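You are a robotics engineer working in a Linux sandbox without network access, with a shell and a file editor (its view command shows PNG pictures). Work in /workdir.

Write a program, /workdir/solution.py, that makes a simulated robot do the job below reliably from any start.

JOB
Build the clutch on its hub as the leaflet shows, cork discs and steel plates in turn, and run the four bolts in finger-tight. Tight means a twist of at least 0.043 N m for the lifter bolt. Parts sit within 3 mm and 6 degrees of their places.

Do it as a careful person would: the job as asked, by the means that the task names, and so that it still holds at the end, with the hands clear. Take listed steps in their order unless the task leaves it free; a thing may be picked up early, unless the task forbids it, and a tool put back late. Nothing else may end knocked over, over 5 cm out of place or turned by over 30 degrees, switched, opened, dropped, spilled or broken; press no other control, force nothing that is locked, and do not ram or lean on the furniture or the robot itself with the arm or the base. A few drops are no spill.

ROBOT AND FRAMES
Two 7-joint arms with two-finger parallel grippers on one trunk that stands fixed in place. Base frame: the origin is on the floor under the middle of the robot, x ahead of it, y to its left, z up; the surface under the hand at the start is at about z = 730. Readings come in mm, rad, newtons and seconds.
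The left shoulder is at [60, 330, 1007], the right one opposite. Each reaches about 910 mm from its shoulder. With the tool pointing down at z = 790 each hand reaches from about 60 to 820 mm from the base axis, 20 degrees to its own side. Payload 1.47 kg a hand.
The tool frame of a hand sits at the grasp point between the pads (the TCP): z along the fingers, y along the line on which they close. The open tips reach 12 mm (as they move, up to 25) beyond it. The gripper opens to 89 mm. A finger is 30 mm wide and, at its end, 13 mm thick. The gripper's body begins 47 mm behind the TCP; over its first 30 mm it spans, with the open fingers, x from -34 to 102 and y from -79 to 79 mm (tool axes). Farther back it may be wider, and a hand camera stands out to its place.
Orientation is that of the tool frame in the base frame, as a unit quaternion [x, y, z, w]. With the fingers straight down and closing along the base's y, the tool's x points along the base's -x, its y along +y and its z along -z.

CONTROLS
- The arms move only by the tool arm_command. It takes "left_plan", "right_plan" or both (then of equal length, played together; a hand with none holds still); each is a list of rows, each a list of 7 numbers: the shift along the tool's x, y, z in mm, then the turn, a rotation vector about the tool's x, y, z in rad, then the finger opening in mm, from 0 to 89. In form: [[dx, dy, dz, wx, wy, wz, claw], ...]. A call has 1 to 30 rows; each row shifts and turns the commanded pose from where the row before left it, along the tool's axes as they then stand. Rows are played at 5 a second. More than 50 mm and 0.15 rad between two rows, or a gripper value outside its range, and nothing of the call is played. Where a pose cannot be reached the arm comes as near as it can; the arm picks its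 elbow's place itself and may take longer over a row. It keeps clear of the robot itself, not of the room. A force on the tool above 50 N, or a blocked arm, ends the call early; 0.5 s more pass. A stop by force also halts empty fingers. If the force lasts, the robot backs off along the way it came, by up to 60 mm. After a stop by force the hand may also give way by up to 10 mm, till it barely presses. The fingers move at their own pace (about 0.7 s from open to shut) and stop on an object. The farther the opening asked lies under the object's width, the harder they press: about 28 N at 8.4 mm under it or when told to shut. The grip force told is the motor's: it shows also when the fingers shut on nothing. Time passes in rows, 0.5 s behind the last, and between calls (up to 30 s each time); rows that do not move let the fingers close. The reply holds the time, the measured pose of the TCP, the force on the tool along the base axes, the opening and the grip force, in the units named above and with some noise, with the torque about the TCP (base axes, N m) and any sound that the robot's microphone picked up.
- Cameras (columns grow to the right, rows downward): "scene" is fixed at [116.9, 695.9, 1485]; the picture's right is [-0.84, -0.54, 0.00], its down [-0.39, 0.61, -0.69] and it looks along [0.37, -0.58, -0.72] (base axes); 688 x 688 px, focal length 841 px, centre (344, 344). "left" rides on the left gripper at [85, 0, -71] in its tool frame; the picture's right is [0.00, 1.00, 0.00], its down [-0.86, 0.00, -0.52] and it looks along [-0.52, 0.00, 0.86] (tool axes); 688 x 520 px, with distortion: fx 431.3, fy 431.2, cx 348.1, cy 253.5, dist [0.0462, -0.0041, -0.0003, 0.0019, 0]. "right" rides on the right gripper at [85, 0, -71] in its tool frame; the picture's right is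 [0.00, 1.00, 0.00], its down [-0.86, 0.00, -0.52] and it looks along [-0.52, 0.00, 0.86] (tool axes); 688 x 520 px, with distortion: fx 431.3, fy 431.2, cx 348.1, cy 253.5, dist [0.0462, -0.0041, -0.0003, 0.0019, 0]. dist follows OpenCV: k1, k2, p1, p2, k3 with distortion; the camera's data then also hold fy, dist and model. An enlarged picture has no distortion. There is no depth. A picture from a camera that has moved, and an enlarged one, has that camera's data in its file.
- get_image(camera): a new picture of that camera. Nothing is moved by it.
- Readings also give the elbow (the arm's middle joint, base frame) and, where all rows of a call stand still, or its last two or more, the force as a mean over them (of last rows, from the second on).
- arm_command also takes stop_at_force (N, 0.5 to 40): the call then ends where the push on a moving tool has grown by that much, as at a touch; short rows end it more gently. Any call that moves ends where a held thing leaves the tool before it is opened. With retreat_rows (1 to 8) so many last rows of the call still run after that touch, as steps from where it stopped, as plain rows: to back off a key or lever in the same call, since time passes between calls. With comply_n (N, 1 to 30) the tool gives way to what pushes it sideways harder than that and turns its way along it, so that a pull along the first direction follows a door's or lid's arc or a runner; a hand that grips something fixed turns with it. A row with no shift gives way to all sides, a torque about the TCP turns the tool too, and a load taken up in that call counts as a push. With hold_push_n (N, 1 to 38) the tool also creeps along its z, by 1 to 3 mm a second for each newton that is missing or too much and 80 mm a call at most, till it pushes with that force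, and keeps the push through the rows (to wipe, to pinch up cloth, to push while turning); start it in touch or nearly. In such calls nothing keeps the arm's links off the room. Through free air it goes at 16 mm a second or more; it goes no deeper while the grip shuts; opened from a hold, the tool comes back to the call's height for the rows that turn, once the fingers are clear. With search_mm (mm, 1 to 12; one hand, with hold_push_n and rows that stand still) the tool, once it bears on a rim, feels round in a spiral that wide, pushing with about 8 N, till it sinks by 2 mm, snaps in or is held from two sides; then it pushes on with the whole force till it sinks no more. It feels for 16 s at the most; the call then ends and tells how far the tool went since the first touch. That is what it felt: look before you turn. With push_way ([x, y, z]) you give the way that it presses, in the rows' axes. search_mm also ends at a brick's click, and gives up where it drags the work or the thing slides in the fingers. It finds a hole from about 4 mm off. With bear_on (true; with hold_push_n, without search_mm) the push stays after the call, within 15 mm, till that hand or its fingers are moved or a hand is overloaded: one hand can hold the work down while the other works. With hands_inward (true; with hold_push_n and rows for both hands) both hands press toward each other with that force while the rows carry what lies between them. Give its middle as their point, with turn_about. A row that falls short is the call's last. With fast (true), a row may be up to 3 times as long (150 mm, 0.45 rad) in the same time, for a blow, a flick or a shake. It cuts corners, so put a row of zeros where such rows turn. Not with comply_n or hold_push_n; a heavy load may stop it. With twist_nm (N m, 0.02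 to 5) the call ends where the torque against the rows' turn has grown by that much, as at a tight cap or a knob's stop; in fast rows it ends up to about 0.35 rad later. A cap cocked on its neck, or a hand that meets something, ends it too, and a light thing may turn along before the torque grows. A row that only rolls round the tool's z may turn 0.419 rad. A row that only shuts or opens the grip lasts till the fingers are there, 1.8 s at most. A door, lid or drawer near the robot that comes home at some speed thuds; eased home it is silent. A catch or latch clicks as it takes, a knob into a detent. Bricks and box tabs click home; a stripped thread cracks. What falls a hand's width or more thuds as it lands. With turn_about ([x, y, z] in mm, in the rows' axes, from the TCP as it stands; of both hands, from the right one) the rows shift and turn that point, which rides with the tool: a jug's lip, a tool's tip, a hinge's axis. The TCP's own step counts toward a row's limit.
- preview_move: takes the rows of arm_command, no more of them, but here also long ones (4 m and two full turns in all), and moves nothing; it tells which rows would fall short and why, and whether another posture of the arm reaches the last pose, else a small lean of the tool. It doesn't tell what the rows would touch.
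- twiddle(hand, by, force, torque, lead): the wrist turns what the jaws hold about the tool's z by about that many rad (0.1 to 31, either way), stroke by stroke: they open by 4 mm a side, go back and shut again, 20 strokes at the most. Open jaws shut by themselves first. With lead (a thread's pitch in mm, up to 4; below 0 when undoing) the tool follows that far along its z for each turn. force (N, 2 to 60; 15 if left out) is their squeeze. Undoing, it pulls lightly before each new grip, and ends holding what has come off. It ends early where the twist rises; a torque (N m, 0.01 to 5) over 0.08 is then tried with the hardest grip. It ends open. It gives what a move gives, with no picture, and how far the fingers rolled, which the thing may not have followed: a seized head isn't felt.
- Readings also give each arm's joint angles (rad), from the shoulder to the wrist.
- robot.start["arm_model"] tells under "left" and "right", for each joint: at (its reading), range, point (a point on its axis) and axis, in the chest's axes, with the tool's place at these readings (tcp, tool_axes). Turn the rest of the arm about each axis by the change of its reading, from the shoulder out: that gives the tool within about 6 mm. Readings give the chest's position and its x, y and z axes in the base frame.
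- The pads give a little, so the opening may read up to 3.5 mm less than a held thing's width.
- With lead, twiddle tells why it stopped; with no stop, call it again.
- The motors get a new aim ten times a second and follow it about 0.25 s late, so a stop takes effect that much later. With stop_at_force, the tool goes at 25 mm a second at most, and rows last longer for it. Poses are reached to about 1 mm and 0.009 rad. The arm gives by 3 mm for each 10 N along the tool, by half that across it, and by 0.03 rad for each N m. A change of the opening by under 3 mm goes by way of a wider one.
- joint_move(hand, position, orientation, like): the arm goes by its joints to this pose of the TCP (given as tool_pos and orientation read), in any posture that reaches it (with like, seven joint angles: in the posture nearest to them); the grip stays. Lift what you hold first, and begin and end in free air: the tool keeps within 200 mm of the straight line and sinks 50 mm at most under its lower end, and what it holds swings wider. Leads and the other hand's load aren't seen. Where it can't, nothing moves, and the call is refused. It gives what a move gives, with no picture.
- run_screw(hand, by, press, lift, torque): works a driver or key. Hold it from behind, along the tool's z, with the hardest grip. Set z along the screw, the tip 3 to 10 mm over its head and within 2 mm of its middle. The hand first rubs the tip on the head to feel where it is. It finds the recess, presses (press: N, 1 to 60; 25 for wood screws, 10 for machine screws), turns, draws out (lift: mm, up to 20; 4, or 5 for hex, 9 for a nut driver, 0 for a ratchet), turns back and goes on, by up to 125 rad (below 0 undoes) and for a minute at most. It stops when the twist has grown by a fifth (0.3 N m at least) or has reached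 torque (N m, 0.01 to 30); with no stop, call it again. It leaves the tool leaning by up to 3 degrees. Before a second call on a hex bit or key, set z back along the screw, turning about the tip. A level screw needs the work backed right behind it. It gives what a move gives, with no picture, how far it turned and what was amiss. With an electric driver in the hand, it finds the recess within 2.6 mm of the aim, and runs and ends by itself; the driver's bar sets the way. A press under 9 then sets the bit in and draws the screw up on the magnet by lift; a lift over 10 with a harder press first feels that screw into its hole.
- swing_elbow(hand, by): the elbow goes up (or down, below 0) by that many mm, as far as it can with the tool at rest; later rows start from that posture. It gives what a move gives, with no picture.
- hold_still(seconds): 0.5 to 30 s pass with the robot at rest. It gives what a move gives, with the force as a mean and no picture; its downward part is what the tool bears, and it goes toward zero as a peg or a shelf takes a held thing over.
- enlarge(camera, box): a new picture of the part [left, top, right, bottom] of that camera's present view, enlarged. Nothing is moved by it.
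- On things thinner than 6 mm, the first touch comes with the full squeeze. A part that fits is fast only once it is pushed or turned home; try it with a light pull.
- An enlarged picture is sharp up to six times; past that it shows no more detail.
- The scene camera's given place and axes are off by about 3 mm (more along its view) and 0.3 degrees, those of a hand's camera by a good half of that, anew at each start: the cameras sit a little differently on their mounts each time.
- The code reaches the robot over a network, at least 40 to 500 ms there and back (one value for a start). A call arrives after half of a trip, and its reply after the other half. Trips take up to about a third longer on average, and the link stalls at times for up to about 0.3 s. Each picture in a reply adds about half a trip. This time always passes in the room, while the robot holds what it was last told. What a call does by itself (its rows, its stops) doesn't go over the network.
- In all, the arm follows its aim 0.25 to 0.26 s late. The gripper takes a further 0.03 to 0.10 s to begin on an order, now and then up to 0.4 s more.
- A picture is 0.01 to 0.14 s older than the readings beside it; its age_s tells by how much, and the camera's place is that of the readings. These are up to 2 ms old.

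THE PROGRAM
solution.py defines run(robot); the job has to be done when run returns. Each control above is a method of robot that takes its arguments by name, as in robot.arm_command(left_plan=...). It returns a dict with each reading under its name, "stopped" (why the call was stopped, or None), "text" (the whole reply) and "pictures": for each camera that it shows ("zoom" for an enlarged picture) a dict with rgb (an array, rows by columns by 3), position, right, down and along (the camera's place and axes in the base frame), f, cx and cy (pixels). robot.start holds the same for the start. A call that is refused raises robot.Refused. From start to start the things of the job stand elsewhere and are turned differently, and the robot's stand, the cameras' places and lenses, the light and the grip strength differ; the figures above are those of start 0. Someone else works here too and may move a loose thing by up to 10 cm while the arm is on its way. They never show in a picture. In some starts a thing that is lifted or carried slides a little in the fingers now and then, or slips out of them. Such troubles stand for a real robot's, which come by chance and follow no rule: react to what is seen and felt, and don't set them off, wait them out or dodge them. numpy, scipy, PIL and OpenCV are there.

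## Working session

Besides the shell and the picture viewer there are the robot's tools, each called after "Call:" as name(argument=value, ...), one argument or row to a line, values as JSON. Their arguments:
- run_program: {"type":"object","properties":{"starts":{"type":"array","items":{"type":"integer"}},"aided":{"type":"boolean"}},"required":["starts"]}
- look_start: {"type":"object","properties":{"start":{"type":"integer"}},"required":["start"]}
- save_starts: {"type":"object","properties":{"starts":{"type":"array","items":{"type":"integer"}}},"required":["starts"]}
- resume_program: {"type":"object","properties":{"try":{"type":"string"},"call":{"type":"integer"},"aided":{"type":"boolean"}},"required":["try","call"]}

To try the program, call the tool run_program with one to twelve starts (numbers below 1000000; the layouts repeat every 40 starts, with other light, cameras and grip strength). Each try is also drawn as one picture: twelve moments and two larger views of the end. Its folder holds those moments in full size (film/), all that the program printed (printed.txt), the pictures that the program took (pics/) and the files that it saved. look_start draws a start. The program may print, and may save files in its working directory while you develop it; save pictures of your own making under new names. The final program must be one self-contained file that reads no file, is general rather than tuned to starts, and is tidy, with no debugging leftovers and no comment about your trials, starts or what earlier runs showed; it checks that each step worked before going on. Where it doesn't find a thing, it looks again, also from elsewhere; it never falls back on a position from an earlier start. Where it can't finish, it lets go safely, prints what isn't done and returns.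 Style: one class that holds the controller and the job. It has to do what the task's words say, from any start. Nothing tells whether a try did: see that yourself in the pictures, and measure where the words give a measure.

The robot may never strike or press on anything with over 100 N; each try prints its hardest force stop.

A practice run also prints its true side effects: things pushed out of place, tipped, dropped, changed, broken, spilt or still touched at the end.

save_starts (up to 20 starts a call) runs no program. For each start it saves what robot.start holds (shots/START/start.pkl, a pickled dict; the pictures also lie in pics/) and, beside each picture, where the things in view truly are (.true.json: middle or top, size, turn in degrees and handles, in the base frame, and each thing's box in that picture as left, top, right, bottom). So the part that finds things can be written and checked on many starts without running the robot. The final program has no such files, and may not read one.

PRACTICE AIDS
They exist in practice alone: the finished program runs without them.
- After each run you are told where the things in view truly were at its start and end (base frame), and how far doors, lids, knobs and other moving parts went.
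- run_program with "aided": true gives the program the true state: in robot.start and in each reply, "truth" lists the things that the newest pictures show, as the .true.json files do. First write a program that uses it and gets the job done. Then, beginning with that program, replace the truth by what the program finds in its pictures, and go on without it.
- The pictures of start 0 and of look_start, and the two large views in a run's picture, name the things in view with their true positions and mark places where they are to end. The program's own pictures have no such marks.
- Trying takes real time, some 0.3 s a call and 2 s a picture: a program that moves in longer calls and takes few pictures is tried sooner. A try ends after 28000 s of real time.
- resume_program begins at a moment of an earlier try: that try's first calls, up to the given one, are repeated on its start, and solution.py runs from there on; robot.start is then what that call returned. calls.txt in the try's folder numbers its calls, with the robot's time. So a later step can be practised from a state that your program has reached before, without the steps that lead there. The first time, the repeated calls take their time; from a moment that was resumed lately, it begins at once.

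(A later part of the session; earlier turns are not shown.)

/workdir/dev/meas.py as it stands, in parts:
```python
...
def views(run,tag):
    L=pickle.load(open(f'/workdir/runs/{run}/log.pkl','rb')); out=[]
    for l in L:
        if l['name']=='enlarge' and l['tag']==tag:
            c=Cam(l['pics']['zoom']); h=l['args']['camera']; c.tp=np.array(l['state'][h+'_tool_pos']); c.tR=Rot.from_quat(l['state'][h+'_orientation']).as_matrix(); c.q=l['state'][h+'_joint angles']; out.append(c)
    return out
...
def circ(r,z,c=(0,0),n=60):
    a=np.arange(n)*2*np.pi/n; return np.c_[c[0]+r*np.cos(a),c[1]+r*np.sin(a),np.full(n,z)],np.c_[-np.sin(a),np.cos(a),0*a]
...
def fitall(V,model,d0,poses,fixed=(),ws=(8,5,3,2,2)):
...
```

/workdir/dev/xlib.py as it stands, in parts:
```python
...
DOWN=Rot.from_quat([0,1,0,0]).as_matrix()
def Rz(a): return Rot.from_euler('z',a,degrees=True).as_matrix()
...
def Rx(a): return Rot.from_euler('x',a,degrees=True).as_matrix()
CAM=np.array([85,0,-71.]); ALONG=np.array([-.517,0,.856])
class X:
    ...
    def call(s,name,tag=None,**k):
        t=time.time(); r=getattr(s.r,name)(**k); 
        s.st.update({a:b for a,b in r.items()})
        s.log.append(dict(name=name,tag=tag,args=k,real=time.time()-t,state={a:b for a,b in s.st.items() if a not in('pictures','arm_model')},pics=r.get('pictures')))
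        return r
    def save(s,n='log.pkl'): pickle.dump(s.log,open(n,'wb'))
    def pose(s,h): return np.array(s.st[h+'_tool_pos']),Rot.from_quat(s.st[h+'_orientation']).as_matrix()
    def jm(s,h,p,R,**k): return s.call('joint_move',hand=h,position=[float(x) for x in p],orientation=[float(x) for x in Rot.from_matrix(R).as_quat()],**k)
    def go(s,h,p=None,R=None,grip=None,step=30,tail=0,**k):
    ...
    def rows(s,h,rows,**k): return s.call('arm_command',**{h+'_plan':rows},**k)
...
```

View /workdir/view/m2.png

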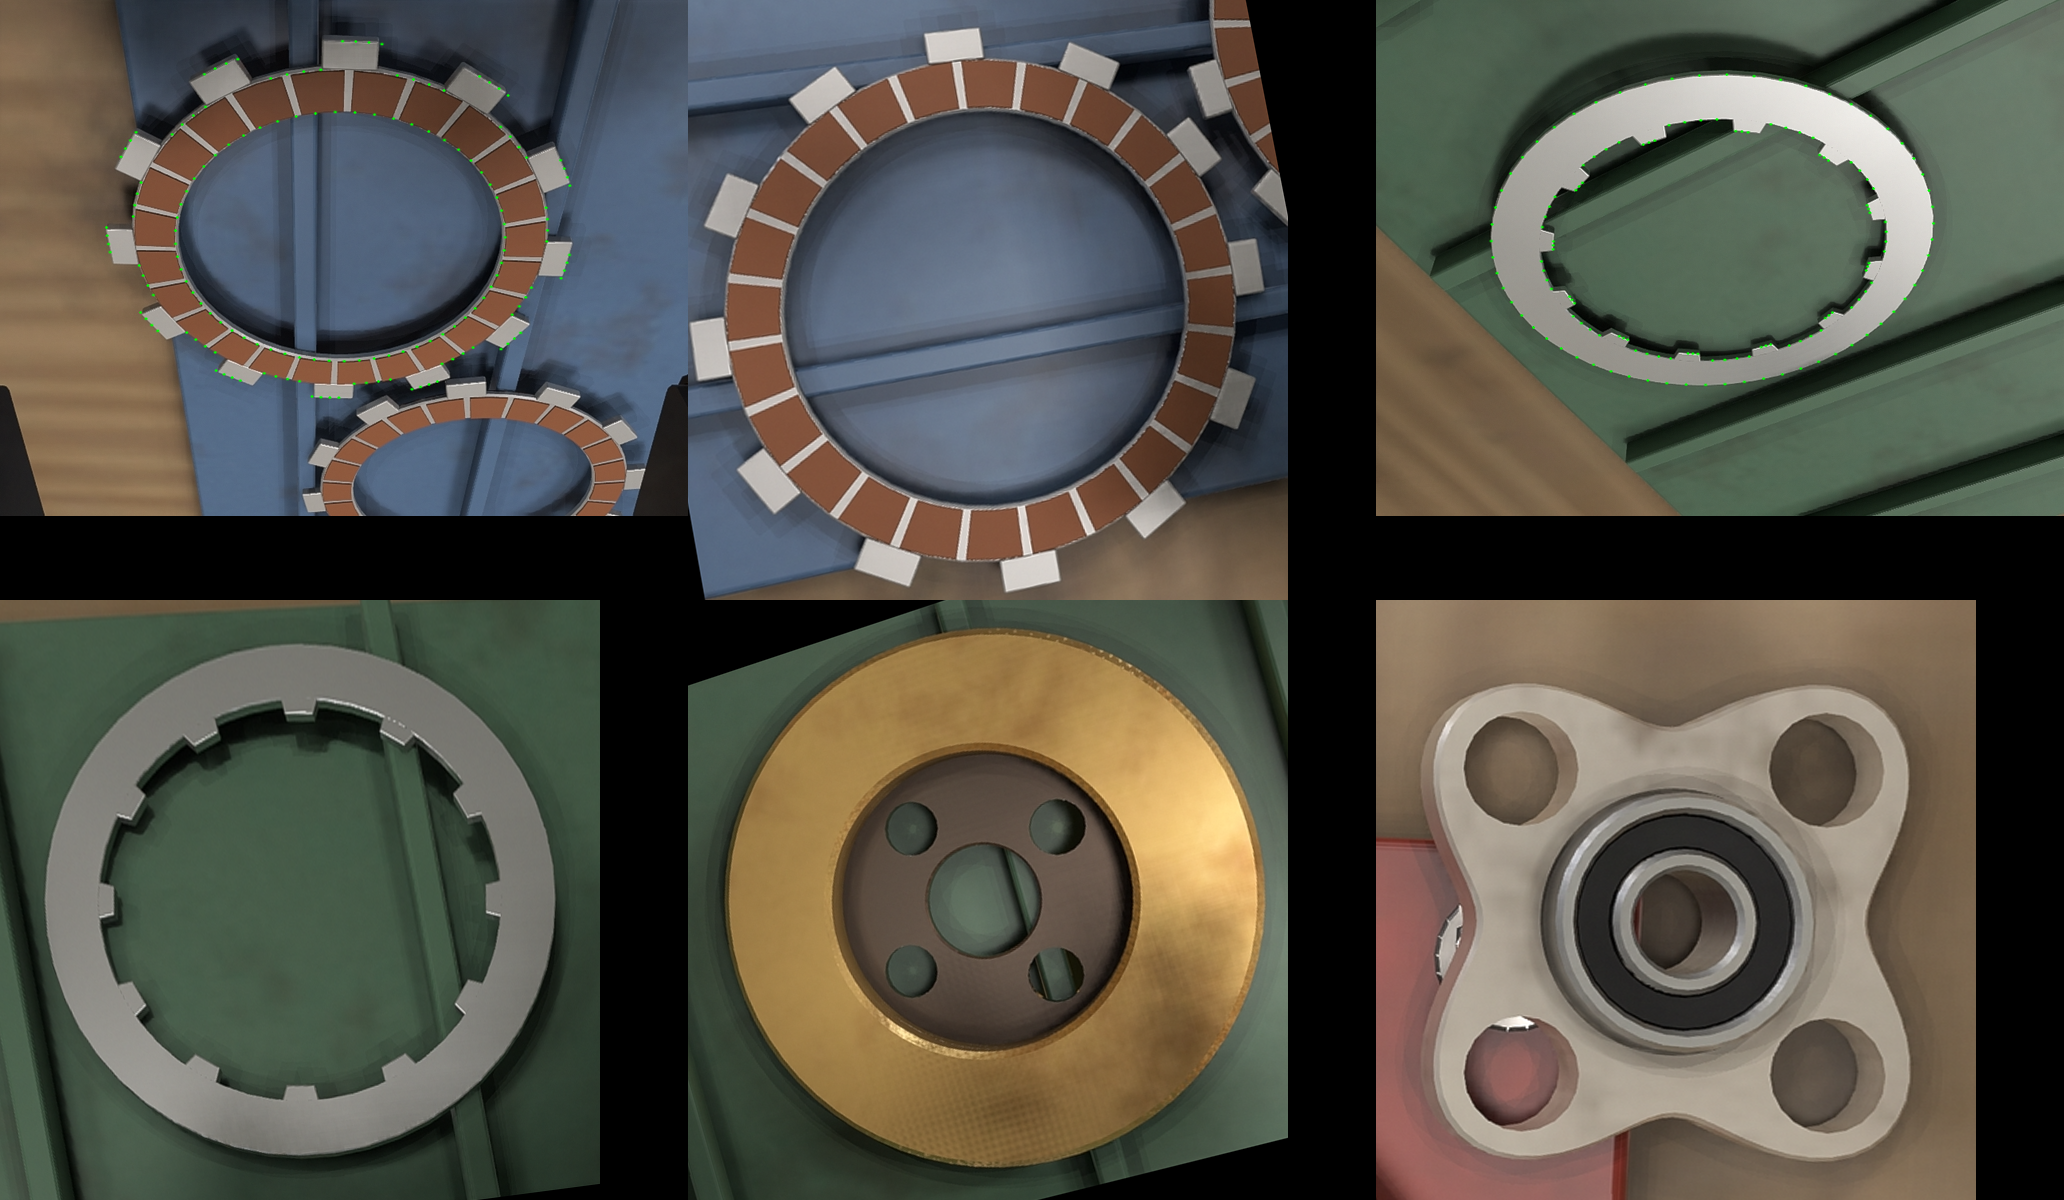

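```bash
cd /workdir && cat > dev/e2.py <<'E'
def campose(c):
    A=np.array([c['right'],c['down'],c['along']]); U,_,V=np.linalg.svd(A); A=U@V
    al=np.array([-.5171,0,.8559]); M=np.array([[0,1,0],np.cross(al,[0,1,0]),al]); R=A.T@M
    return np.array(c['position'])-R@CAM,R
def run(robot):
    x=X(robot); h='right'
    def show(m,pic=False):
        p,R=x.pose(h); s=f"{m} t={x.st['t']} p={p} w={Rot.from_matrix(R@DOWN.T).as_rotvec()*1000} F={x.st[h+'_force']} open={x.st[h+'_opening']} {x.st['stopped']}"
        if pic:
            c=x.call('get_image',camera=h,tag='fing')['pictures'][h]; q,Q=campose(c); s+=f" cam={q} d={q-p} dw={Rot.from_matrix(Q@R.T).as_rotvec()*1000}"
        print(s)
    x.go('left',[400,400,1050])
    x.go(h,[560,-130,900],DOWN); x.go(h,[545,-150,900],DOWN);show('a',1)
    for i in range(3): x.rows(h,[[0,0,0,0,0,0,89]]); show('still',i==2)
    for d in (.3,.3,.3,-.3,-.3,-.3,1,-1,3,-3): x.rows(h,[[d,0,0,0,0,0,89]]); show('dx %s'%d)
    for d in (.3,.3,-.3,-.3,3,-3): x.rows(h,[[0,d,d,0,0,0,89]]); show('dyz %s'%d)
    for d in (40,-40,-40,40): x.rows(h,[[0,d,0,0,0,0,89]]); show('dy %s'%d,1)
    for g in (89,70,50,30,20,10,0):
        x.go(h,[690,-200,800],DOWN,grip=g) if g==0 and 0 else None
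        x.go(h,[530,100,830],DOWN,grip=g) if g==89 else None
        x.go(h,[400,80,830],Rz(-90)@DOWN,grip=g) if g==89 else None
        x.go(h,[400,75,765],grip=g,tail=4); show('open %d'%g,1)
        x.rows(h,[[0,0,1,0,0,0,g]]*30,stop_at_force=3); show(' touch',1)
        x.go(h,[400,75,765])
    x.go(h,[400,75,900],grip=30)
    x.go(h,[420,0,950],DOWN)
    p=np.array([420,0,935.])
    x.jm('left',[400,300,1000],Rx(-60)@Rz(90)@DOWN); print(x.st['text'])
    R=Rx(-59)@Rz(90)@DOWN; R=Rx(-59)@Rz(-90)@DOWN
    x.save()
E
cat dev/xlib.py dev/e2.py > solution.py
```

```text
(no output)
```

Call:
run_program(
  starts=[0],
  aided=true,
)

```text
start 0: the program ran to its end; ended at 84 s after 72 calls; force stops 0; side effects: none; picture: runs/006_start0/film.png
truly, at the start (base frame, mm): cork clutch disc middle [474.0, 383.0, 744.0], turned 106.0 degrees; steel clutch plate middle [481.0, -411.0, 741.0], turned -176.0 degrees; cork clutch disc middle [396.0, 196.0, 744.0], turned 178.0 degrees; steel clutch plate middle [370.0, -107.0, 738.0], turned -40.0 degrees; cork clutch disc middle [597.0, 355.0, 741.0], turned -44.0 degrees; steel clutch plate middle [563.0, -309.0, 741.0], turned -100.0 degrees; cork clutch disc middle [503.0, 240.0, 744.0], turned -172.0 degrees; gold pressure plate middle [418.0, -262.0, 749.0], turned 74.0 degrees; blue coil spring middle [515.0, -84.0, 741.0], turned -16.0 degrees; blue coil spring middle [641.0, -110.0, 747.0], turned 123.0 degrees; blue coil spring middle [672.0, 117.0, 741.0], turned -106.0 degrees; blue coil spring middle [618.0, 57.0, 747.0], turned -165.0 degrees; star plate middle [493.0, 38.0, 743.0], turned 93.0 degrees; lifter bolt middle [718.0, -96.0, 741.0], turned 109.0 degrees; lifter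 bolt middle [332.0, 49.0, 741.0], turned 38.0 degrees; lifter bolt middle [709.0, -281.0, 741.0], turned 83.0 degrees
truly, at the end (base frame, mm): cork clutch disc middle [474.0, 383.0, 744.0], turned 106.0 degrees; cork clutch disc middle [396.0, 196.0, 744.0], turned 178.0 degrees; steel clutch plate middle [370.0, -107.0, 738.0], turned -40.0 degrees; cork clutch disc middle [597.0, 355.0, 741.0], turned -44.0 degrees; steel clutch plate middle [563.0, -309.0, 741.0], turned -100.0 degrees; cork clutch disc middle [503.0, 240.0, 744.0], turned -172.0 degrees; gold pressure plate middle [418.0, -262.0, 749.0], turned 74.0 degrees; blue coil spring middle [515.0, -84.0, 741.0], turned -16.0 degrees; blue coil spring middle [641.0, -110.0, 747.0], turned 123.0 degrees; blue coil spring middle [672.0, 117.0, 741.0], turned -106.0 degrees; blue coil spring middle [618.0, 57.0, 747.0], turned -165.0 degrees; star plate middle [493.0, 38.0, 743.0], turned 93.0 degrees; lifter bolt middle [718.0, -96.0, 741.0], turned 109.0 degrees; lifter bolt middle [332.0, 49.0, 741.0], turned 38.0 degrees; lifter bolt middle [709.0, -281.0, 741.0], turned 83.0 degrees; lifter bolt middle [504.0, -25.0, 741.0], turned 7.0 degrees
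  -6.67 -1573.62] F=[-0.4, 0.4, 0.3] open=30.2 stopped in row 12 (right hand): the force on the tool changed by as much as was asked; the commanded pose now lies on the row's line, as far along as the tool got cam=[402.84  74.32 755.01] d=[ 0.54 -0.38 -0.49] dw=[ 1.74  1.24 -0.38]
open 20 t=61.6 p=[399.1  74.  764.5] w=[   -0.      -6.67 -1573.62] F=[-0.2, -0.2, 0.4] open=19.8 None cam=[399.85  73.71 764.73] d=[ 0.75 -0.29  0.23] dw=[ 1.55 -0.17 -0.2 ]
 touch t=64.7 p=[400.1  75.4 754.5] w=[   -0.      -6.67 -1573.62] F=[0.1, -0.9, -0.4] open=19.8 stopped in row 12 (right hand): the force on the tool changed by as much as was asked; the commanded pose now lies on the row's line, as far along as the tool got cam=[400.55  76.03 756.41] d=[0.45 0.63 1.91] dw=[1.83 1.64 0.1 ]
open 10 t=67.2 p=[400.3  74.7 763.3] w=[   -0.      -6.67 -1573.62] F=[0.4, 0.3, -0.8] open=10.0 None cam=[400.78  74.18 765.07] d=[ 0.48 -0.52  1.77] dw=[1.1  0.19 0.44]
 touch t=70.6 p=[400.2  72.2 755.7] w=[   -0.      -6.67 -1573.62] F=[0.0, -0.2, 0.4] open=10.0 stopped in row 13 (right hand): the force on the tool changed by as much as was asked; the commanded pose now lies on the row's line, as far along as the tool got cam=[400.37  72.99 755.53] d=[ 0.17  0.79 -0.17] dw=[ 2.71 -0.91  0.57]
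open 0 t=73.1 p=[400.6  76.6 765.3] w=[   -2.22    -4.44 -1570.79] F=[0.3, -0.1, 0.0] open=0.0 None cam=[400.97  75.95 767.01] d=[ 0.37 -0.65  1.71] dw=[ 0.66 -3.55 -2.07]
 touch t=76.5 p=[400.   77.4 754.3] w=[   -2.22    -4.44 -1570.79] F=[-0.3, -0.1, 0.6] open=0.0 stopped in row 13 (right hand): the force on the tool changed by as much as was asked; the commanded pose now lies on the row's line, as far along as the tool got cam=[398.76  76.7  754.27] d=[-1.24 -0.7  -0.03] dw=[-0.06 -1.16 -2.63]
t: 84.3
left_tool_pos: [398.8, 299.6, 1000.8]
left_orientation: [-0.611, 0.613, -0.353, -0.356]
left_force: [-0.4, 0.3, -0.1]
left_torque: [-0.02, -0.04, 0.0]
left_opening: 89.0
left_finger_force: 0.2
left_joint angles: [-0.023, -0.19, -0.454, 2.365, 0.815, 1.564, -2.299]
left_elbow: [51.3, 356.0, 1305.6]
right_tool_pos: [420.4, 1.3, 950.5]
right_orientation: [0.002, 1.0, 0.005, -0.001]
right_force: [-0.2, 0.6, 1.0]
right_torque: [-0.04, 0.01, -0.01]
right_opening: 29.9
right_finger_force: 0.0
right_joint angles: [1.257, 0.091, -0.536, 2.0, 0.063, 1.059, -2.445]
right_elbow: [109.3, -269.8, 1295.6]
chest position: [1.0, 0.3, 1007.4]
chest axes: [[1.0, 0.0, 0.0], [0.0, 1.0, -0.0001], [0.0, 0.0001, 1.0]]
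```

```bash
cd /workdir; head -50 runs/006_start0/printed.txt | cut -c1-260
```

```text
a t=4.7 p=[ 542.8 -151.5  902. ] w=[2. 0. 0.] F=[-0.3, 0.1, -0.5] open=88.7 None cam=[ 543.15 -151.94  902.24] d=[ 0.35 -0.44  0.24] dw=[0.12 0.67 0.11]
still t=5.7 p=[ 543.  -151.4  901.8] w=[0. 0. 0.] F=[0.0, 0.1, -0.6] open=88.7 None
still t=6.5 p=[ 542.9 -151.5  901.8] w=[0. 0. 0.] F=[-0.7, 0.0, 0.8] open=88.7 None
still t=7.3 p=[ 543.  -151.5  901.8] w=[0. 0. 0.] F=[-1.1, 0.6, 0.2] open=88.7 None cam=[ 543.32 -151.87  902.2 ] d=[ 0.32 -0.37  0.4 ] dw=[1.55 1.17 0.23]
dx 0.3 t=8.2 p=[ 542.9 -152.2  901.1] w=[0. 0. 0.] F=[-0.2, -0.3, 0.0] open=88.7 None
dx 0.3 t=9.0 p=[ 542.6 -152.3  901.1] w=[0. 0. 0.] F=[-1.0, -0.6, 0.2] open=88.7 None
dx 0.3 t=9.8 p=[ 544.4 -154.   901.9] w=[0. 0. 0.] F=[0.4, 0.3, -0.4] open=88.7 None
dx -0.3 t=10.6 p=[ 544.6 -154.1  901.9] w=[0. 0. 0.] F=[0.2, 0.0, -0.1] open=88.7 None
dx -0.3 t=11.3 p=[ 544.5 -154.1  901.9] w=[0. 0. 0.] F=[0.4, 0.3, 0.3] open=88.7 None
dx -0.3 t=12.1 p=[ 545.  -152.8  901.3] w=[0. 0. 0.] F=[-0.1, -0.4, 0.4] open=88.7 None
dx 1 t=12.9 p=[ 543.6 -152.3  901.5] w=[0. 0. 0.] F=[-0.4, -0.3, -0.1] open=88.7 None
dx -1 t=13.7 p=[ 543.7 -152.2  901.5] w=[0. 0. 0.] F=[1.1, 0.3, -0.2] open=88.7 None
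dx 3 t=14.5 p=[ 541.6 -152.9  902.3] w=[0. 0. 0.] F=[0.2, 0.0, 0.3] open=88.7 None
dx -3 t=15.3 p=[ 543.2 -153.3  901.4] w=[0. 0. 0.] F=[-0.5, 0.4, -1.0] open=88.7 None
dyz 0.3 t=16.1 p=[ 543.1 -153.1  901.2] w=[0. 0. 0.] F=[-0.1, -0.4, -0.4] open=88.7 None
dyz 0.3 t=16.9 p=[ 544.6 -151.5  901.5] w=[0. 0. 0.] F=[-0.2, -0.2, 0.0] open=88.7 None
dyz -0.3 t=17.6 p=[ 542.7 -152.3  900.9] w=[0. 0. 0.] F=[-0.2, -0.1, 0.2] open=88.7 None
dyz -0.3 t=18.4 p=[ 543.6 -153.2  902.6] w=[0. 0. 0.] F=[0.6, -1.0, 0.2] open=88.7 None
dyz 3 t=19.2 p=[ 545.6 -149.1  898.9] w=[0. 0. 0.] F=[-0.6, 0.6, -0.4] open=88.7 None
dyz -3 t=20.0 p=[ 544.3 -151.6  901.8] w=[0. 0. 0.] F=[0.5, 0.4, 0.2] open=88.7 None
dy 40 t=21.5 p=[ 544.5 -114.9  899.8] w=[ 0.  0. -2.] F=[0.0, -0.6, 0.2] open=88.7 None cam=[ 544.15 -114.9   901.34] d=[-0.35 -0.    1.54] dw=[1.2  0.72 2.12]
dy -40 t=22.6 p=[ 544.3 -155.8  899.4] w=[0. 0. 0.] F=[-0.1, -0.3, 0.2] open=88.7 None cam=[ 543.34 -155.53  899.43] d=[-0.96  0.27  0.03] dw=[-0.67  0.86 -0.93]
dy -40 t=23.5 p=[ 543.8 -193.7  900.6] w=[2. 0. 2.] F=[-0.5, 0.3, -0.3] open=88.7 None cam=[ 543.97 -195.47  902.17] d=[ 0.17 -1.77  1.57] dw=[-1.47  0.41 -4.48]
dy 40 t=24.6 p=[ 541.9 -151.7  901.8] w=[0. 0. 2.] F=[0.3, 0.6, 0.4] open=88.7 None cam=[ 541.75 -153.89  902.84] d=[-0.15 -2.19  1.04] dw=[-2.21  0.72 -0.08]
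open 89 t=33.0 p=[401.5  72.4 766. ] w=[   -0.      -6.67 -1573.62] F=[0.1, -0.1, 0.0] open=88.7 None cam=[401.44  72.35 766.5 ] d=[-0.06 -0.05  0.5 ] dw=[ 0.7   0.61 -0.94]
 touch t=38.7 p=[401.6  75.5 742. ] w=[   -0.      -6.67 -1573.62] F=[-0.7, 0.3, 0.4] open=88.7 stopped in row 25 (right hand): the force on the tool changed by as much as was asked; the commanded pose now lies on the row's line, as far along as the tool got c
open 70 t=41.4 p=[400.1  75.8 766.1] w=[   -0.      -6.67 -1573.62] F=[0.5, -0.7, -1.0] open=70.0 None cam=[399.51  76.95 765.41] d=[-0.59  1.15 -0.69] dw=[ 0.66  0.19 -1.61]
 touch t=46.1 p=[400.4  75.8 749. ] w=[   -0.      -6.67 -1573.62] F=[-0.1, -1.0, 0.5] open=70.0 stopped in row 20 (right hand): the force on the tool changed by as much as was asked; the commanded pose now lies on the row's line, as far along as the tool got 
open 50 t=48.8 p=[401.8  74.2 766.6] w=[   -0.      -6.67 -1573.62] F=[-0.6, -0.6, -0.2] open=49.9 None cam=[402.21  74.04 766.42] d=[ 0.41 -0.16 -0.18] dw=[ 0.52  0.15 -0.4 ]
 touch t=52.7 p=[403.2  73.8 753.6] w=[   -0.      -6.67 -1573.62] F=[-0.1, 0.1, 0.4] open=49.9 stopped in row 16 (right hand): the force on the tool changed by as much as was asked; the commanded pose now lies on the row's line, as far along as the tool got c
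open 30 t=55.2 p=[402.1  73.7 765. ] w=[   -0.      -6.67 -1573.62] F=[0.3, -0.9, 0.3] open=30.2 None cam=[401.1   74.64 764.7 ] d=[-1.    0.94 -0.3 ] dw=[ 1.92  1.36 -1.87]
 touch t=58.3 p=[402.3  74.7 755.5] w=[   -0.      -6.67 -1573.62] F=[-0.4, 0.4, 0.3] open=30.2 stopped in row 12 (right hand): the force on the tool changed by as much as was asked; the commanded pose now lies on the row's line, as far along as the tool got c
open 20 t=61.6 p=[399.1  74.  764.5] w=[   -0.      -6.67 -1573.62] F=[-0.2, -0.2, 0.4] open=19.8 None cam=[399.85  73.71 764.73] d=[ 0.75 -0.29  0.23] dw=[ 1.55 -0.17 -0.2 ]
 touch t=64.7 p=[400.1  75.4 754.5] w=[   -0.      -6.67 -1573.62] F=[0.1, -0.9, -0.4] open=19.8 stopped in row 12 (right hand): the force on the tool changed by as much as was asked; the commanded pose now lies on the row's line, as far along as the tool got 
open 10 t=67.2 p=[400.3  74.7 763.3] w=[   -0.      -6.67 -1573.62] F=[0.4, 0.3, -0.8] open=10.0 None cam=[400.78  74.18 765.07] d=[ 0.48 -0.52  1.77] dw=[1.1  0.19 0.44]
 touch t=70.6 p=[400.2  72.2 755.7] w=[   -0.      -6.67 -1573.62] F=[0.0, -0.2, 0.4] open=10.0 stopped in row 13 (right hand): the force on the tool changed by as much as was asked; the commanded pose now lies on the row's line, as far along as the tool got c
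open 0 t=73.1 p=[400.6  76.6 765.3] w=[   -2.22    -4.44 -1570.79] F=[0.3, -0.1, 0.0] open=0.0 None cam=[400.97  75.95 767.01] d=[ 0.37 -0.65  1.71] dw=[ 0.66 -3.55 -2.07]
 touch t=76.5 p=[400.   77.4 754.3] w=[   -2.22    -4.44 -1570.79] F=[-0.3, -0.1, 0.6] open=0.0 stopped in row 13 (right hand): the force on the tool changed by as much as was asked; the commanded pose now lies on the row's line, as far along as the tool got c
t: 84.3
left_tool_pos: [398.8, 299.6, 1000.8]
left_orientation: [-0.611, 0.613, -0.353, -0.356]
left_force: [-0.4, 0.3, -0.1]
left_torque: [-0.02, -0.04, 0.0]
left_opening: 89.0
left_finger_force: 0.2
left_joint angles: [-0.023, -0.19, -0.454, 2.365, 0.815, 1.564, -2.299]
left_elbow: [51.3, 356.0, 1305.6]
right_tool_pos: [420.4, 1.3, 950.5]
right_orientation: [0.002, 1.0, 0.005, -0.001]
right_force: [-0.2, 0.6, 1.0]
```

```bash
cd /workdir && cat > dev/e3.py <<'E'
def run(robot):
    x=X(robot); h='right'; hub=[430,-26,785]
    x.go('left',[400,400,1050])
    R=Rz(-90)@DOWN
    x.go(h,[430,-60,950],R); x.go(h,[430,-26,865],R)
    def shot(): x.call('enlarge',tag='hub',camera=h,box=[148,150,548,450])
    shot()
    for i in range(2): x.call('hold_still',seconds=2); shot()
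    for r in [[0,0,0]]*2+[[.3,0,0]]*6+[[-.3,0,0]]*6+[[0,1,0]]*3+[[0,-1,0]]*3+[[0,0,1]]*4+[[0,0,-1]]*4+[[0,0,-10],[0,0,10]]*3+[[10,0,0],[-10,0,0]]*2:
        x.rows(h,[r+[0,0,0,89]]); shot()
    for i in range(3):
        x.rows(h,[[0,0,-1,0,0,0,89]]*10); shot(); x.rows(h,[[0,0,1,0,0,0,89]]*10+[[0,0,0,0,0,0,89]]*3); shot()
    x.save(); pickle.dump(robot.start['arm_model'],open('arm.pkl','wb'))
E
cat dev/xlib.py dev/e3.py > solution.py
```

```text
(no output)
```

Call:
run_program(
  starts=[0],
)

```text
start 0: the program ran to its end; ended at 66 s after 96 calls; force stops 0; side effects: none; picture: runs/007_start0/film.png
truly, at the start (base frame, mm): cork clutch disc middle [474.0, 383.0, 744.0], turned 106.0 degrees; steel clutch plate middle [481.0, -411.0, 741.0], turned -176.0 degrees; cork clutch disc middle [396.0, 196.0, 744.0], turned 178.0 degrees; steel clutch plate middle [370.0, -107.0, 738.0], turned -40.0 degrees; cork clutch disc middle [597.0, 355.0, 741.0], turned -44.0 degrees; steel clutch plate middle [563.0, -309.0, 741.0], turned -100.0 degrees; cork clutch disc middle [503.0, 240.0, 744.0], turned -172.0 degrees; gold pressure plate middle [418.0, -262.0, 749.0], turned 74.0 degrees; blue coil spring middle [515.0, -84.0, 741.0], turned -16.0 degrees; blue coil spring middle [641.0, -110.0, 747.0], turned 123.0 degrees; blue coil spring middle [672.0, 117.0, 741.0], turned -106.0 degrees; blue coil spring middle [618.0, 57.0, 747.0], turned -165.0 degrees; star plate middle [493.0, 38.0, 743.0], turned 93.0 degrees; lifter bolt middle [718.0, -96.0, 741.0], turned 109.0 degrees; lifter bolt middle [332.0, 49.0, 741.0], turned 38.0 degrees; lifter bolt middle [709.0, -281.0, 741.0], turned 83.0 degrees
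truly, at the end (base frame, mm): cork clutch disc middle [474.0, 383.0, 744.0], turned 106.0 degrees; cork clutch disc middle [396.0, 196.0, 744.0], turned 178.0 degrees; steel clutch plate middle [370.0, -107.0, 738.0], turned -40.0 degrees; cork clutch disc middle [597.0, 355.0, 741.0], turned -44.0 degrees; steel clutch plate middle [563.0, -309.0, 741.0], turned -100.0 degrees; cork clutch disc middle [503.0, 240.0, 744.0], turned -172.0 degrees; gold pressure plate middle [418.0, -262.0, 749.0], turned 74.0 degrees; blue coil spring middle [515.0, -84.0, 741.0], turned -16.0 degrees; blue coil spring middle [641.0, -110.0, 747.0], turned 123.0 degrees; blue coil spring middle [672.0, 117.0, 741.0], turned -106.0 degrees; blue coil spring middle [618.0, 57.0, 747.0], turned -165.0 degrees; star plate middle [493.0, 38.0, 743.0], turned 93.0 degrees; lifter bolt middle [718.0, -96.0, 741.0], turned 109.0 degrees; lifter bolt middle [332.0, 49.0, 741.0], turned 38.0 degrees; lifter bolt middle [709.0, -281.0, 741.0], turned 83.0 degrees; lifter bolt middle [504.0, -25.0, 741.0], turned 7.0 degrees
```

```bash
cd /workdir; cat > dev/m_noise.py <<'E'
import sys; sys.path.insert(0,'/workdir/dev')
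from meas import *
import io,contextlib
run='007_start0'
L=pickle.load(open(f'/workdir/runs/{run}/log.pkl','rb')); am=pickle.load(open(f'/workdir/runs/{run}/arm.pkl','rb'))['right']
def fk(q):
    R=np.eye(3);t=np.zeros(3)
    for a,p,d in zip(am['axis'],am['point'],np.array(q)-am['at']):
        Q=Rot.from_rotvec(np.array(a)/np.linalg.norm(a)*d).as_matrix(); t=t+R@(p-Q@p); R=R@Q
    return R@am['tcp']+t+[1,.2,1007.4]
V=views(run,'hub'); prev=[L[i-1] for i,l in enumerate(L) if l['tag']=='hub']
def model(d,c):
    L=[circ(53,26.5),circ(37,53),circ(35,53)]
    for sx in(-1,1):
        for sy in(-1,1): L+=[circ(3.38,73.3,(sx*15.2,sy*15.2),16)]
    P=np.vstack([l[0] for l in L]);T=np.vstack([l[1] for l in L]); vis=np.ones(len(P),bool)
    for z,r in((53,38),):
        k=(z-P[:,2])/(c[2]-P[:,2]); Q=P+k[:,None]*(c-P); vis&=~((k>1e-3)&(np.hypot(Q[:,0],Q[:,1])<r))
    return P,T,vis
al=np.array([-.5171,0,.8559]); M=np.array([[0,1,0],np.cross(al,[0,1,0]),al])
p0=[429.7,-25.7,738.8,0,0,0]
for c,l in zip(V,prev):
    with contextlib.redirect_stdout(io.StringIO()): dd,ps,ims=fitall([c],model,{},[p0],ws=(6,4,3,2,2))
    p=ps[0]; p0=p; top=p[:3]+Rot.from_rotvec(p[3:]).apply([0,0,65])-[429.7,-25.7,803.8]
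    q=c.p-c.A.T@M@[85,0,-71]; o=np.array([430,-26,865])
    print(str(l['args'].get('right_plan',[['hold']])[0][:3]).ljust(14),'hub via cam',top,'via tcp',top+c.tp-q,'tcp',c.tp-o,'cam',q-o,'fk-tcp',fk(c.q)-c.tp)
cv2.imwrite('/workdir/view/m1.png',ims[0])
E
python3 dev/m_noise.py
```

```text
[8.00997866391775, -0.24465279421768732, 21.501883913133387] hub via cam [-0.34  1.39  1.03] via tcp [-0.32  1.83 -0.5 ] tcp [-2.4 -3.1 -0.6] cam [-2.42 -3.54  0.93] fk-tcp [1.84 0.01 1.21]
['hold']       hub via cam [-0.35  1.37  1.24] via tcp [-0.52  1.84 -0.71] tcp [-2.6 -3.2 -0.6] cam [-2.43 -3.67  1.35] fk-tcp [ 1.24 -0.59  0.31]
['hold']       hub via cam [-0.36  1.37  1.21] via tcp [-0.53  1.84 -0.74] tcp [-2.6 -3.2 -0.6] cam [-2.43 -3.67  1.35] fk-tcp [ 1.24 -0.59  0.31]
[0, 0, 0]      hub via cam [-0.39  1.39  1.21] via tcp [-0.55  1.86 -0.64] tcp [-2.6 -3.2 -0.5] cam [-2.44 -3.67  1.35] fk-tcp [ 1.24 -0.59  0.21]
[0, 0, 0]      hub via cam [-0.35  1.38  1.27] via tcp [-0.51  1.85 -0.58] tcp [-2.6 -3.2 -0.5] cam [-2.43 -3.67  1.35] fk-tcp [ 1.24 -0.59  0.21]
[0.3, 0, 0]    hub via cam [-0.71  0.64  0.81] via tcp [-0.58  2.69 -0.12] tcp [-1.8 -1.9  1. ] cam [-1.93 -3.95  1.92] fk-tcp [ 1.26 -1.1   0.3 ]
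[0.3, 0, 0]    hub via cam [-0.01  1.53  0.65] via tcp [-0.37  1.51 -0.1 ] tcp [-1.2 -2.7  0.3] cam [-0.84 -2.68  1.04] fk-tcp [1.35 0.19 0.84]
[0.3, 0, 0]    hub via cam [0.24 1.87 0.99] via tcp [-0.33  1.75 -0.25] tcp [-1.5 -2.9 -0.2] cam [-0.93 -2.77  1.03] fk-tcp [1.02 1.14 1.31]
[0.3, 0, 0]    hub via cam [-0.8   0.94  0.68] via tcp [-0.33  1.62 -0.28] tcp [-0.7 -2.4  0.8] cam [-1.17 -3.08  1.76] fk-tcp [0.54 0.93 0.59]
[0.3, 0, 0]    hub via cam [-0.16  1.99  1.02] via tcp [ 0.15  1.39 -0.35] tcp [ 0.  -1.2  0.7] cam [-0.3  -0.61  2.07] fk-tcp [0.53 0.58 0.57]
[0.3, 0, 0]    hub via cam [-0.19  1.97  1.09] via tcp [ 0.22  1.37 -0.37] tcp [ 0.1 -1.3  0.7] cam [-0.31 -0.7   2.17] fk-tcp [0.43 0.68 0.57]
[-0.3, 0, 0]   hub via cam [-0.18  1.98  1.09] via tcp [ 0.23  1.38 -0.38] tcp [ 0.1 -1.3  0.7] cam [-0.31 -0.7   2.17] fk-tcp [0.43 0.68 0.57]
[-0.3, 0, 0]   hub via cam [-0.21  1.99  1.13] via tcp [ 0.2   1.39 -0.34] tcp [ 0.1 -1.3  0.7] cam [-0.31 -0.71  2.17] fk-tcp [0.43 0.68 0.57]
[-0.3, 0, 0]   hub via cam [0.04 0.74 1.36] via tcp [0.03 1.97 0.66] tcp [ 0.  -0.7  0.6] cam [ 0.01 -1.93  1.3 ] fk-tcp [ 0.59  0.01 -0.25]
[-0.3, 0, 0]   hub via cam [0.02 0.74 1.38] via tcp [-0.09  1.97  0.58] tcp [-0.1 -0.7  0.6] cam [ 0.01 -1.93  1.4 ] fk-tcp [ 0.69  0.01 -0.25]
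[-0.3, 0, 0]   hub via cam [-0.08  1.39  0.28] via tcp [0.09 1.27 0.61] tcp [-0.9 -1.9  1.7] cam [-1.07 -1.79  1.37] fk-tcp [ 0.74  0.43 -0.31]
[-0.3, 0, 0]   hub via cam [-0.15  1.38  0.32] via tcp [0.04 1.27 0.55] tcp [-0.8 -1.9  1.6] cam [-0.99 -1.79  1.37] fk-tcp [1.28 0.98 0.55]
[0, 1, 0]      hub via cam [-1.39  1.49  0.91] via tcp [-1.01  2.11 -0.4 ] tcp [-1.  -0.5  0.6] cam [-1.38 -1.12  1.91] fk-tcp [0.9  0.64 0.64]
[0, 1, 0]      hub via cam [-0.36  1.12  0.31] via tcp [-0.81  1.94 -0.68] tcp [-0.2 -1.7  0.3] cam [ 0.25 -2.52  1.29] fk-tcp [ 0.7  -0.21  0.21]
[0, 1, 0]      hub via cam [-0.08  0.96  0.54] via tcp [ 1.53  2.15 -0.55] tcp [ 2.3 -1.6  0.8] cam [ 0.68 -2.79  1.89] fk-tcp [0.88 0.03 0.89]
[0, -1, 0]     hub via cam [-0.13  1.    0.67] via tcp [ 1.56  2.1  -0.43] tcp [ 2.2 -1.6  0.7] cam [ 0.51 -2.7   1.8 ] fk-tcp [0.88 0.55 1.07]
[0, -1, 0]     hub via cam [ 0.2  -0.71 -0.88] via tcp [-0.82  0.87 -2.04] tcp [-0.1 -1.8  0.2] cam [ 0.92 -3.38  1.36] fk-tcp [1.76 0.9  1.33]
[0, -1, 0]     hub via cam [0.12 1.21 0.56] via tcp [ 0.27  0.05 -0.74] tcp [ 0.5 -2.7 -0.5] cam [ 0.35 -1.54  0.8 ] fk-tcp [0.44 1.13 0.9 ]
[0, 0, 1]      hub via cam [-0.21  1.44  0.3 ] via tcp [-0.31  0.95 -0.28] tcp [-0.2 -2.8 -1.3] cam [-0.1  -2.31 -0.72] fk-tcp [1.   1.01 0.71]
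[0, 0, 1]      hub via cam [-0.14  1.48  0.39] via tcp [-0.34  0.99 -0.3 ] tcp [-0.3 -2.8 -1.3] cam [-0.09 -2.31 -0.62] fk-tcp [1.1  1.01 0.71]
[0, 0, 1]      hub via cam [-0.01  1.45  0.7 ] via tcp [-0.33  1.62 -0.55] tcp [-1.1 -2.6 -2.5] cam [-0.79 -2.77 -1.25] fk-tcp [1.17 0.13 0.79]
[0, 0, 1]      hub via cam [0.52 1.77 0.83] via tcp [-0.92  1.18  0.44] tcp [-1.7 -2.7 -2.9] cam [-0.26 -2.1  -2.51] fk-tcp [ 1.77  0.72 -0.  ]
[0, 0, -1]     hub via cam [0.88 1.36 0.91] via tcp [1.66 2.17 0.94] tcp [ 0.1 -1.7 -1.5] cam [-0.68 -2.51 -1.53] fk-tcp [ 0.81  0.44 -0.67]
[0, 0, -1]     hub via cam [0.76 1.24 0.57] via tcp [ 1.58  1.68 -0.42] tcp [ 0.1 -1.9 -1.7] cam [-0.73 -2.34 -0.71] fk-tcp [0.2  0.27 0.16]
[0, 0, -1]     hub via cam [0.79 1.45 0.79] via tcp [ 1.62  1.89 -0.2 ] tcp [ 0.1 -1.8 -1.7] cam [-0.73 -2.24 -0.71] fk-tcp [0.84 0.72 0.91]
[0, 0, -1]     hub via cam [0.46 1.41 1.58] via tcp [0.1  3.34 1.37] tcp [-1.4 -1.2  0. ] cam [-1.04 -3.14  0.21] fk-tcp [2.33 0.19 0.07]
[0, 0, -10]    hub via cam [0.25 0.86 1.03] via tcp [-0.58  1.81 -0.1 ] tcp [-0.6 -1.5 10. ] cam [ 0.24 -2.45 11.13] fk-tcp [ 1.71 -0.04  0.65]
[0, 0, 10]     hub via cam [-0.48  1.97  0.61] via tcp [0.2  1.79 0.2 ] tcp [-0.2 -1.5  1.1] cam [-0.88 -1.32  1.51] fk-tcp [ 0.02  0.13 -0.14]
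[0, 0, -10]    hub via cam [-1.06  0.8  -0.49] via tcp [-0.39  1.71  0.04] tcp [-1.1 -0.7 11.3] cam [-1.77 -1.6  10.77] fk-tcp [1.5  0.92 0.82]
[0, 0, 10]     hub via cam [-0.49  0.05  0.04] via tcp [-0.02  2.17  0.15] tcp [-0.9 -1.8  0.6] cam [-1.37 -3.92  0.49] fk-tcp [ 0.82 -0.4   0.04]
[0, 0, -10]    hub via cam [-0.22  1.82  0.62] via tcp [-0.43  1.34  0.33] tcp [-1.3 -2.3 11.9] cam [-1.09 -1.82 12.19] fk-tcp [ 1.05 -0.14 -0.47]
[0, 0, 10]     hub via cam [-0.53  0.28  0.14] via tcp [-1.1   2.09 -2.44] tcp [-2.8 -2.2  0.5] cam [-2.23 -4.    3.07] fk-tcp [1.93 0.03 1.18]
[10, 0, 0]     hub via cam [-0.25  1.64  0.26] via tcp [-0.4   1.41 -0.67] tcp [-2.   7.4  0. ] cam [-1.85  7.63  0.93] fk-tcp [1.42 0.69 1.27]
[-10, 0, 0]    hub via cam [0.17 1.67 1.56] via tcp [-2.38  3.19  0.97] tcp [-2.9 -1.2  2.2] cam [-0.35 -2.72  2.78] fk-tcp [ 1.83 -0.53 -1.02]
[10, 0, 0]     hub via cam [-0.11  0.95  1.45] via tcp [-0.65  1.25  0.19] tcp [-3.1  7.4  0.8] cam [-2.56  7.1   2.06] fk-tcp [ 1.09  0.18 -0.15]
[-10, 0, 0]    hub via cam [-0.69  0.99  0.95] via tcp [-0.61  0.75  0.61] tcp [-2.4 -3.3  0.8] cam [-2.48 -3.06  1.14] fk-tcp [ 1.56  1.16 -0.37]
[0, 0, -1]     hub via cam [0.25 1.85 0.85] via tcp [-0.4   2.41  0.21] tcp [-1.5 -1.5 11.3] cam [-0.86 -2.06 11.94] fk-tcp [ 1.43 -0.21 -0.43]
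[0, 0, 1]      hub via cam [ 0.52  0.58 -0.16] via tcp [-0.27  1.68  1.06] tcp [-0.8 -2.   1.5] cam [-0.01 -3.1   0.28] fk-tcp [ 1.41  0.18 -0.3 ]
[0, 0, -1]     hub via cam [1.09 0.64 0.03] via tcp [-0.33  1.87 -0.67] tcp [-0.2 -2.4  9.7] cam [ 1.22 -3.63 10.4 ] fk-tcp [ 1.63 -0.58  0.84]
[0, 0, 1]      hub via cam [ 1.11 -0.7  -1.87] via tcp [ 2.12 -1.25 -3.58] tcp [-0.5 -3.  -1.4] cam [-1.51 -2.44  0.32] fk-tcp [-0.45  1.16  1.17]
[0, 0, -1]     hub via cam [ 0.39  0.36 -0.99] via tcp [ 0.03  0.36 -0.76] tcp [-0.9 -1.8 10.3] cam [-0.54 -1.8  10.07] fk-tcp [ 1.97 -0.77  0.18]
[0, 0, 1]      hub via cam [-0.35  0.75  0.51] via tcp [-0.39  0.83  0.53] tcp [-0.1 -3.2  0.1] cam [-0.06 -3.28  0.08] fk-tcp [ 0.94  0.94 -0.72]
```

```bash
cd /workdir; python3 - <<'E'
import pickle,numpy as np
np.set_printoptions(precision=2,suppress=True,linewidth=200)
L=pickle.load(open('runs/007_start0/log.pkl','rb'))
q0=None
for l in L[2:]:
    if l['name']=='enlarge': continue
    s=l['state'];q=np.array(s['right_joint angles']); q0=q if q0 is None else q0
    print(str(l['args'].get('right_plan',[['hold']])[0][:3])[:12].ljust(14),np.round((q-q0)*1000).astype(int),np.array(s['right_tool_pos'])-[430,-26,865],s['right_orientation'],s['right_elbow'],round(l['real'],2))
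print(q0)
E
```

```text
[8.009978663   [0 0 0 0 0 0 0] [-2.4 -3.1 -0.6] [0.705, 0.709, 0.0, -0.001] [131.8, -260.2, 1288.9] 1.57
['hold']       [ 0 -1  0  4  0 -2  2] [-2.6 -3.2 -0.6] [0.705, 0.709, 0.001, -0.001] [126.5, -263.2, 1288.7] 2.54
['hold']       [ 0 -1  0  4  0 -2  2] [-2.6 -3.2 -0.6] [0.705, 0.709, 0.001, -0.001] [126.5, -263.2, 1288.7] 2.55
[0, 0, 0]      [ 0 -1  0  4  0 -2  2] [-2.6 -3.2 -0.5] [0.705, 0.709, 0.001, -0.001] [126.5, -263.2, 1288.7] 0.84
[0, 0, 0]      [ 0 -1  0  4  0 -2  2] [-2.6 -3.2 -0.5] [0.705, 0.709, 0.001, -0.001] [126.5, -263.2, 1288.7] 1.06
[0.3, 0, 0]    [ 0 -1  0 -1  0  2  0] [-1.8 -1.9  1. ] [0.705, 0.709, 0.001, -0.001] [129.6, -262.2, 1290.1] 0.89
[0.3, 0, 0]    [ 0  0  0 -1  0 -2  0] [-1.2 -2.7  0.3] [0.705, 0.709, 0.001, -0.001] [131.2, -259.8, 1286.8] 0.9
[0.3, 0, 0]    [ 0  0  2 -1  0 -2  0] [-1.5 -2.9 -0.2] [0.705, 0.709, 0.001, -0.001] [131.6, -261.7, 1285.5] 0.72
[0.3, 0, 0]    [ 0  2  2 -5  0  2  0] [-0.7 -2.4  0.8] [0.705, 0.709, 0.001, -0.001] [131.6, -261.7, 1285.5] 0.53
[0.3, 0, 0]    [  0   6   2 -10   2   4   2] [ 0.  -1.2  0.7] [0.705, 0.709, 0.001, -0.001] [130.4, -261.0, 1292.0] 0.64
[0.3, 0, 0]    [  0   6   2 -10   2   4   2] [ 0.1 -1.3  0.7] [0.705, 0.709, 0.001, -0.001] [130.4, -261.0, 1292.0] 0.5
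[-0.3, 0, 0]   [  0   6   2 -10   2   4   2] [ 0.1 -1.3  0.7] [0.705, 0.709, 0.001, -0.001] [130.4, -261.0, 1292.0] 0.53
[-0.3, 0, 0]   [  0   6   2 -10   2   4   2] [ 0.1 -1.3  0.7] [0.705, 0.709, 0.001, -0.001] [130.4, -261.0, 1292.0] 0.5
[-0.3, 0, 0]   [ 0  7  2 -8  2  0  2] [ 0.  -0.7  0.6] [0.705, 0.709, 0.001, -0.001] [130.4, -261.0, 1292.0] 0.51
[-0.3, 0, 0]   [ 0  7  2 -8  2  0  2] [-0.1 -0.7  0.6] [0.705, 0.709, 0.001, -0.001] [130.4, -261.0, 1292.0] 0.58
[-0.3, 0, 0]   [ 0  2  2 -5  0  2  2] [-0.9 -1.9  1.7] [0.705, 0.709, 0.001, -0.001] [130.8, -264.9, 1288.7] 0.7
[-0.3, 0, 0]   [ 0  2  2 -7  0  2  2] [-0.8 -1.9  1.6] [0.705, 0.709, 0.001, -0.001] [130.8, -264.9, 1288.7] 0.97
[0, 1, 0]      [  0   6   4 -10   2   4   2] [-1.  -0.5  0.6] [0.705, 0.709, 0.001, -0.001] [131.3, -261.5, 1292.2] 0.65
[0, 1, 0]      [-2  6  2 -8  2  4  0] [-0.2 -1.7  0.3] [0.705, 0.709, 0.001, -0.001] [131.3, -261.5, 1292.2] 0.75
[0, 1, 0]      [ -5   9   2 -15   2   5  -3] [ 2.3 -1.6  0.8] [0.705, 0.709, 0.001, -0.001] [130.0, -261.0, 1289.2] 0.73
[0, -1, 0]     [ -4   9   2 -15   2   4  -3] [ 2.2 -1.6  0.7] [0.705, 0.709, 0.001, -0.001] [130.0, -261.0, 1289.2] 0.9
[0, -1, 0]     [ -4   7   4 -12   2   4  -2] [-0.1 -1.8  0.2] [0.705, 0.709, 0.001, -0.001] [132.9, -262.5, 1288.4] 0.56
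[0, -1, 0]     [-4  6  4 -7  2  0  0] [ 0.5 -2.7 -0.5] [0.705, 0.709, 0.001, -0.001] [132.9, -262.5, 1288.4] 0.69
[0, 0, 1]      [-4  7  4 -5  2 -3 -2] [-0.2 -2.8 -1.3] [0.705, 0.709, 0.001, -0.001] [132.9, -262.5, 1288.4] 0.61
[0, 0, 1]      [-4  7  4 -5  2 -3 -2] [-0.3 -2.8 -1.3] [0.705, 0.709, 0.001, -0.001] [132.9, -262.5, 1288.4] 0.62
[0, 0, 1]      [-4  6  4  0  2 -7  0] [-1.1 -2.6 -2.5] [0.705, 0.709, 0.001, -0.001] [132.9, -262.5, 1288.4] 0.56
[0, 0, 1]      [ -4   9   5   0   2 -10   0] [-1.7 -2.7 -2.9] [0.705, 0.709, 0.001, -0.001] [129.7, -257.6, 1289.3] 0.8
[0, 0, -1]     [-4 11  5 -5  2 -7 -2] [ 0.1 -1.7 -1.5] [0.705, 0.709, 0.001, -0.001] [133.3, -260.8, 1289.8] 0.67
[0, 0, -1]     [-4  9  5 -5  2 -3  0] [ 0.1 -1.9 -1.7] [0.705, 0.709, 0.001, -0.001] [132.1, -261.5, 1287.2] 0.73
[0, 0, -1]     [-4  9  5 -7  2 -3  0] [ 0.1 -1.8 -1.7] [0.705, 0.709, 0.001, -0.001] [132.1, -261.5, 1287.2] 0.7
[0, 0, -1]     [-4  7  5 -7  2 -2  0] [-1.4 -1.2  0. ] [0.705, 0.709, 0.001, -0.001] [132.1, -261.5, 1287.2] 0.71
[0, 0, -10]    [ -5 -12   5 -17  -5  26   5] [-0.6 -1.5 10. ] [0.705, 0.709, 0.001, -0.001] [128.1, -267.4, 1285.2] 0.67
[0, 0, 10]     [-7  4  9 -7  0  4  2] [-0.2 -1.5  1.1] [0.705, 0.709, 0.0, -0.001] [130.1, -263.1, 1288.6] 0.89
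[0, 0, -10]    [ -7 -14  11 -19  -7  28   7] [-1.1 -0.7 11.3] [0.705, 0.709, 0.001, -0.001] [126.2, -264.2, 1290.9] 0.75
[0, 0, 10]     [-11   2  12  -3  -2   0   2] [-0.9 -1.8  0.6] [0.705, 0.709, 0.0, -0.001] [131.0, -262.3, 1287.0] 0.71
[0, 0, -10]    [-11 -17  12 -14  -9  30   7] [-1.3 -2.3 11.9] [0.705, 0.709, 0.001, -0.001] [127.9, -267.2, 1291.0] 0.66
[0, 0, 10]     [-14  -1  16  -3  -3   4   4] [-2.8 -2.2  0.5] [0.705, 0.709, 0.0, -0.001] [130.3, -262.6, 1289.7] 0.79
[10, 0, 0]     [ -7  18  25 -26  -2   5  19] [-2.   7.4  0. ] [0.705, 0.709, 0.001, -0.001] [132.4, -257.9, 1288.0] 0.89
[-10, 0, 0]    [-16  -1  19  -1  -3   0   7] [-2.9 -1.2  2.2] [0.705, 0.71, 0.0, -0.001] [129.5, -266.2, 1286.9] 0.8
[10, 0, 0]     [ -9  16  28 -22  -2   5  21] [-3.1  7.4  0.8] [0.705, 0.709, 0.0, 0.0] [128.8, -257.6, 1287.5] 0.64
[-10, 0, 0]    [-21   0  23   0  -3  -2   5] [-2.4 -3.3  0.8] [0.705, 0.709, 0.001, -0.001] [128.0, -262.4, 1288.2] 0.6
[0, 0, -1]     [-23 -15  25 -15 -10  28   9] [-1.5 -1.5 11.3] [0.705, 0.709, 0.0, 0.0] [126.7, -263.6, 1290.2] 1.51
[0, 0, 1]      [-25   2  26  -5  -5   0   5] [-0.8 -2.   1.5] [0.705, 0.709, 0.0, 0.0] [127.0, -261.1, 1287.6] 2.4
[0, 0, -1]     [-28 -14  26 -15 -10  26   7] [-0.2 -2.4  9.7] [0.705, 0.709, 0.0, 0.0] [128.7, -268.3, 1288.4] 1.68
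[0, 0, 1]      [-28   2  31  -1  -5  -2   5] [-0.5 -3.  -1.4] [0.705, 0.709, 0.0, 0.0] [127.9, -265.1, 1285.7] 2.4
[0, 0, -1]     [-32 -14  31 -15 -10  26   7] [-0.9 -1.8 10.3] [0.705, 0.709, 0.0, 0.0] [128.2, -264.6, 1291.8] 1.46
[0, 0, 1]      [-33   6  33  -5  -5  -2   4] [-0.1 -3.2  0.1] [0.705, 0.709, 0.0, 0.0] [132.5, -262.2, 1286.8] 2.37
[ 0.89  0.15 -0.21  2.17  0.05  0.82 -0.93]
```

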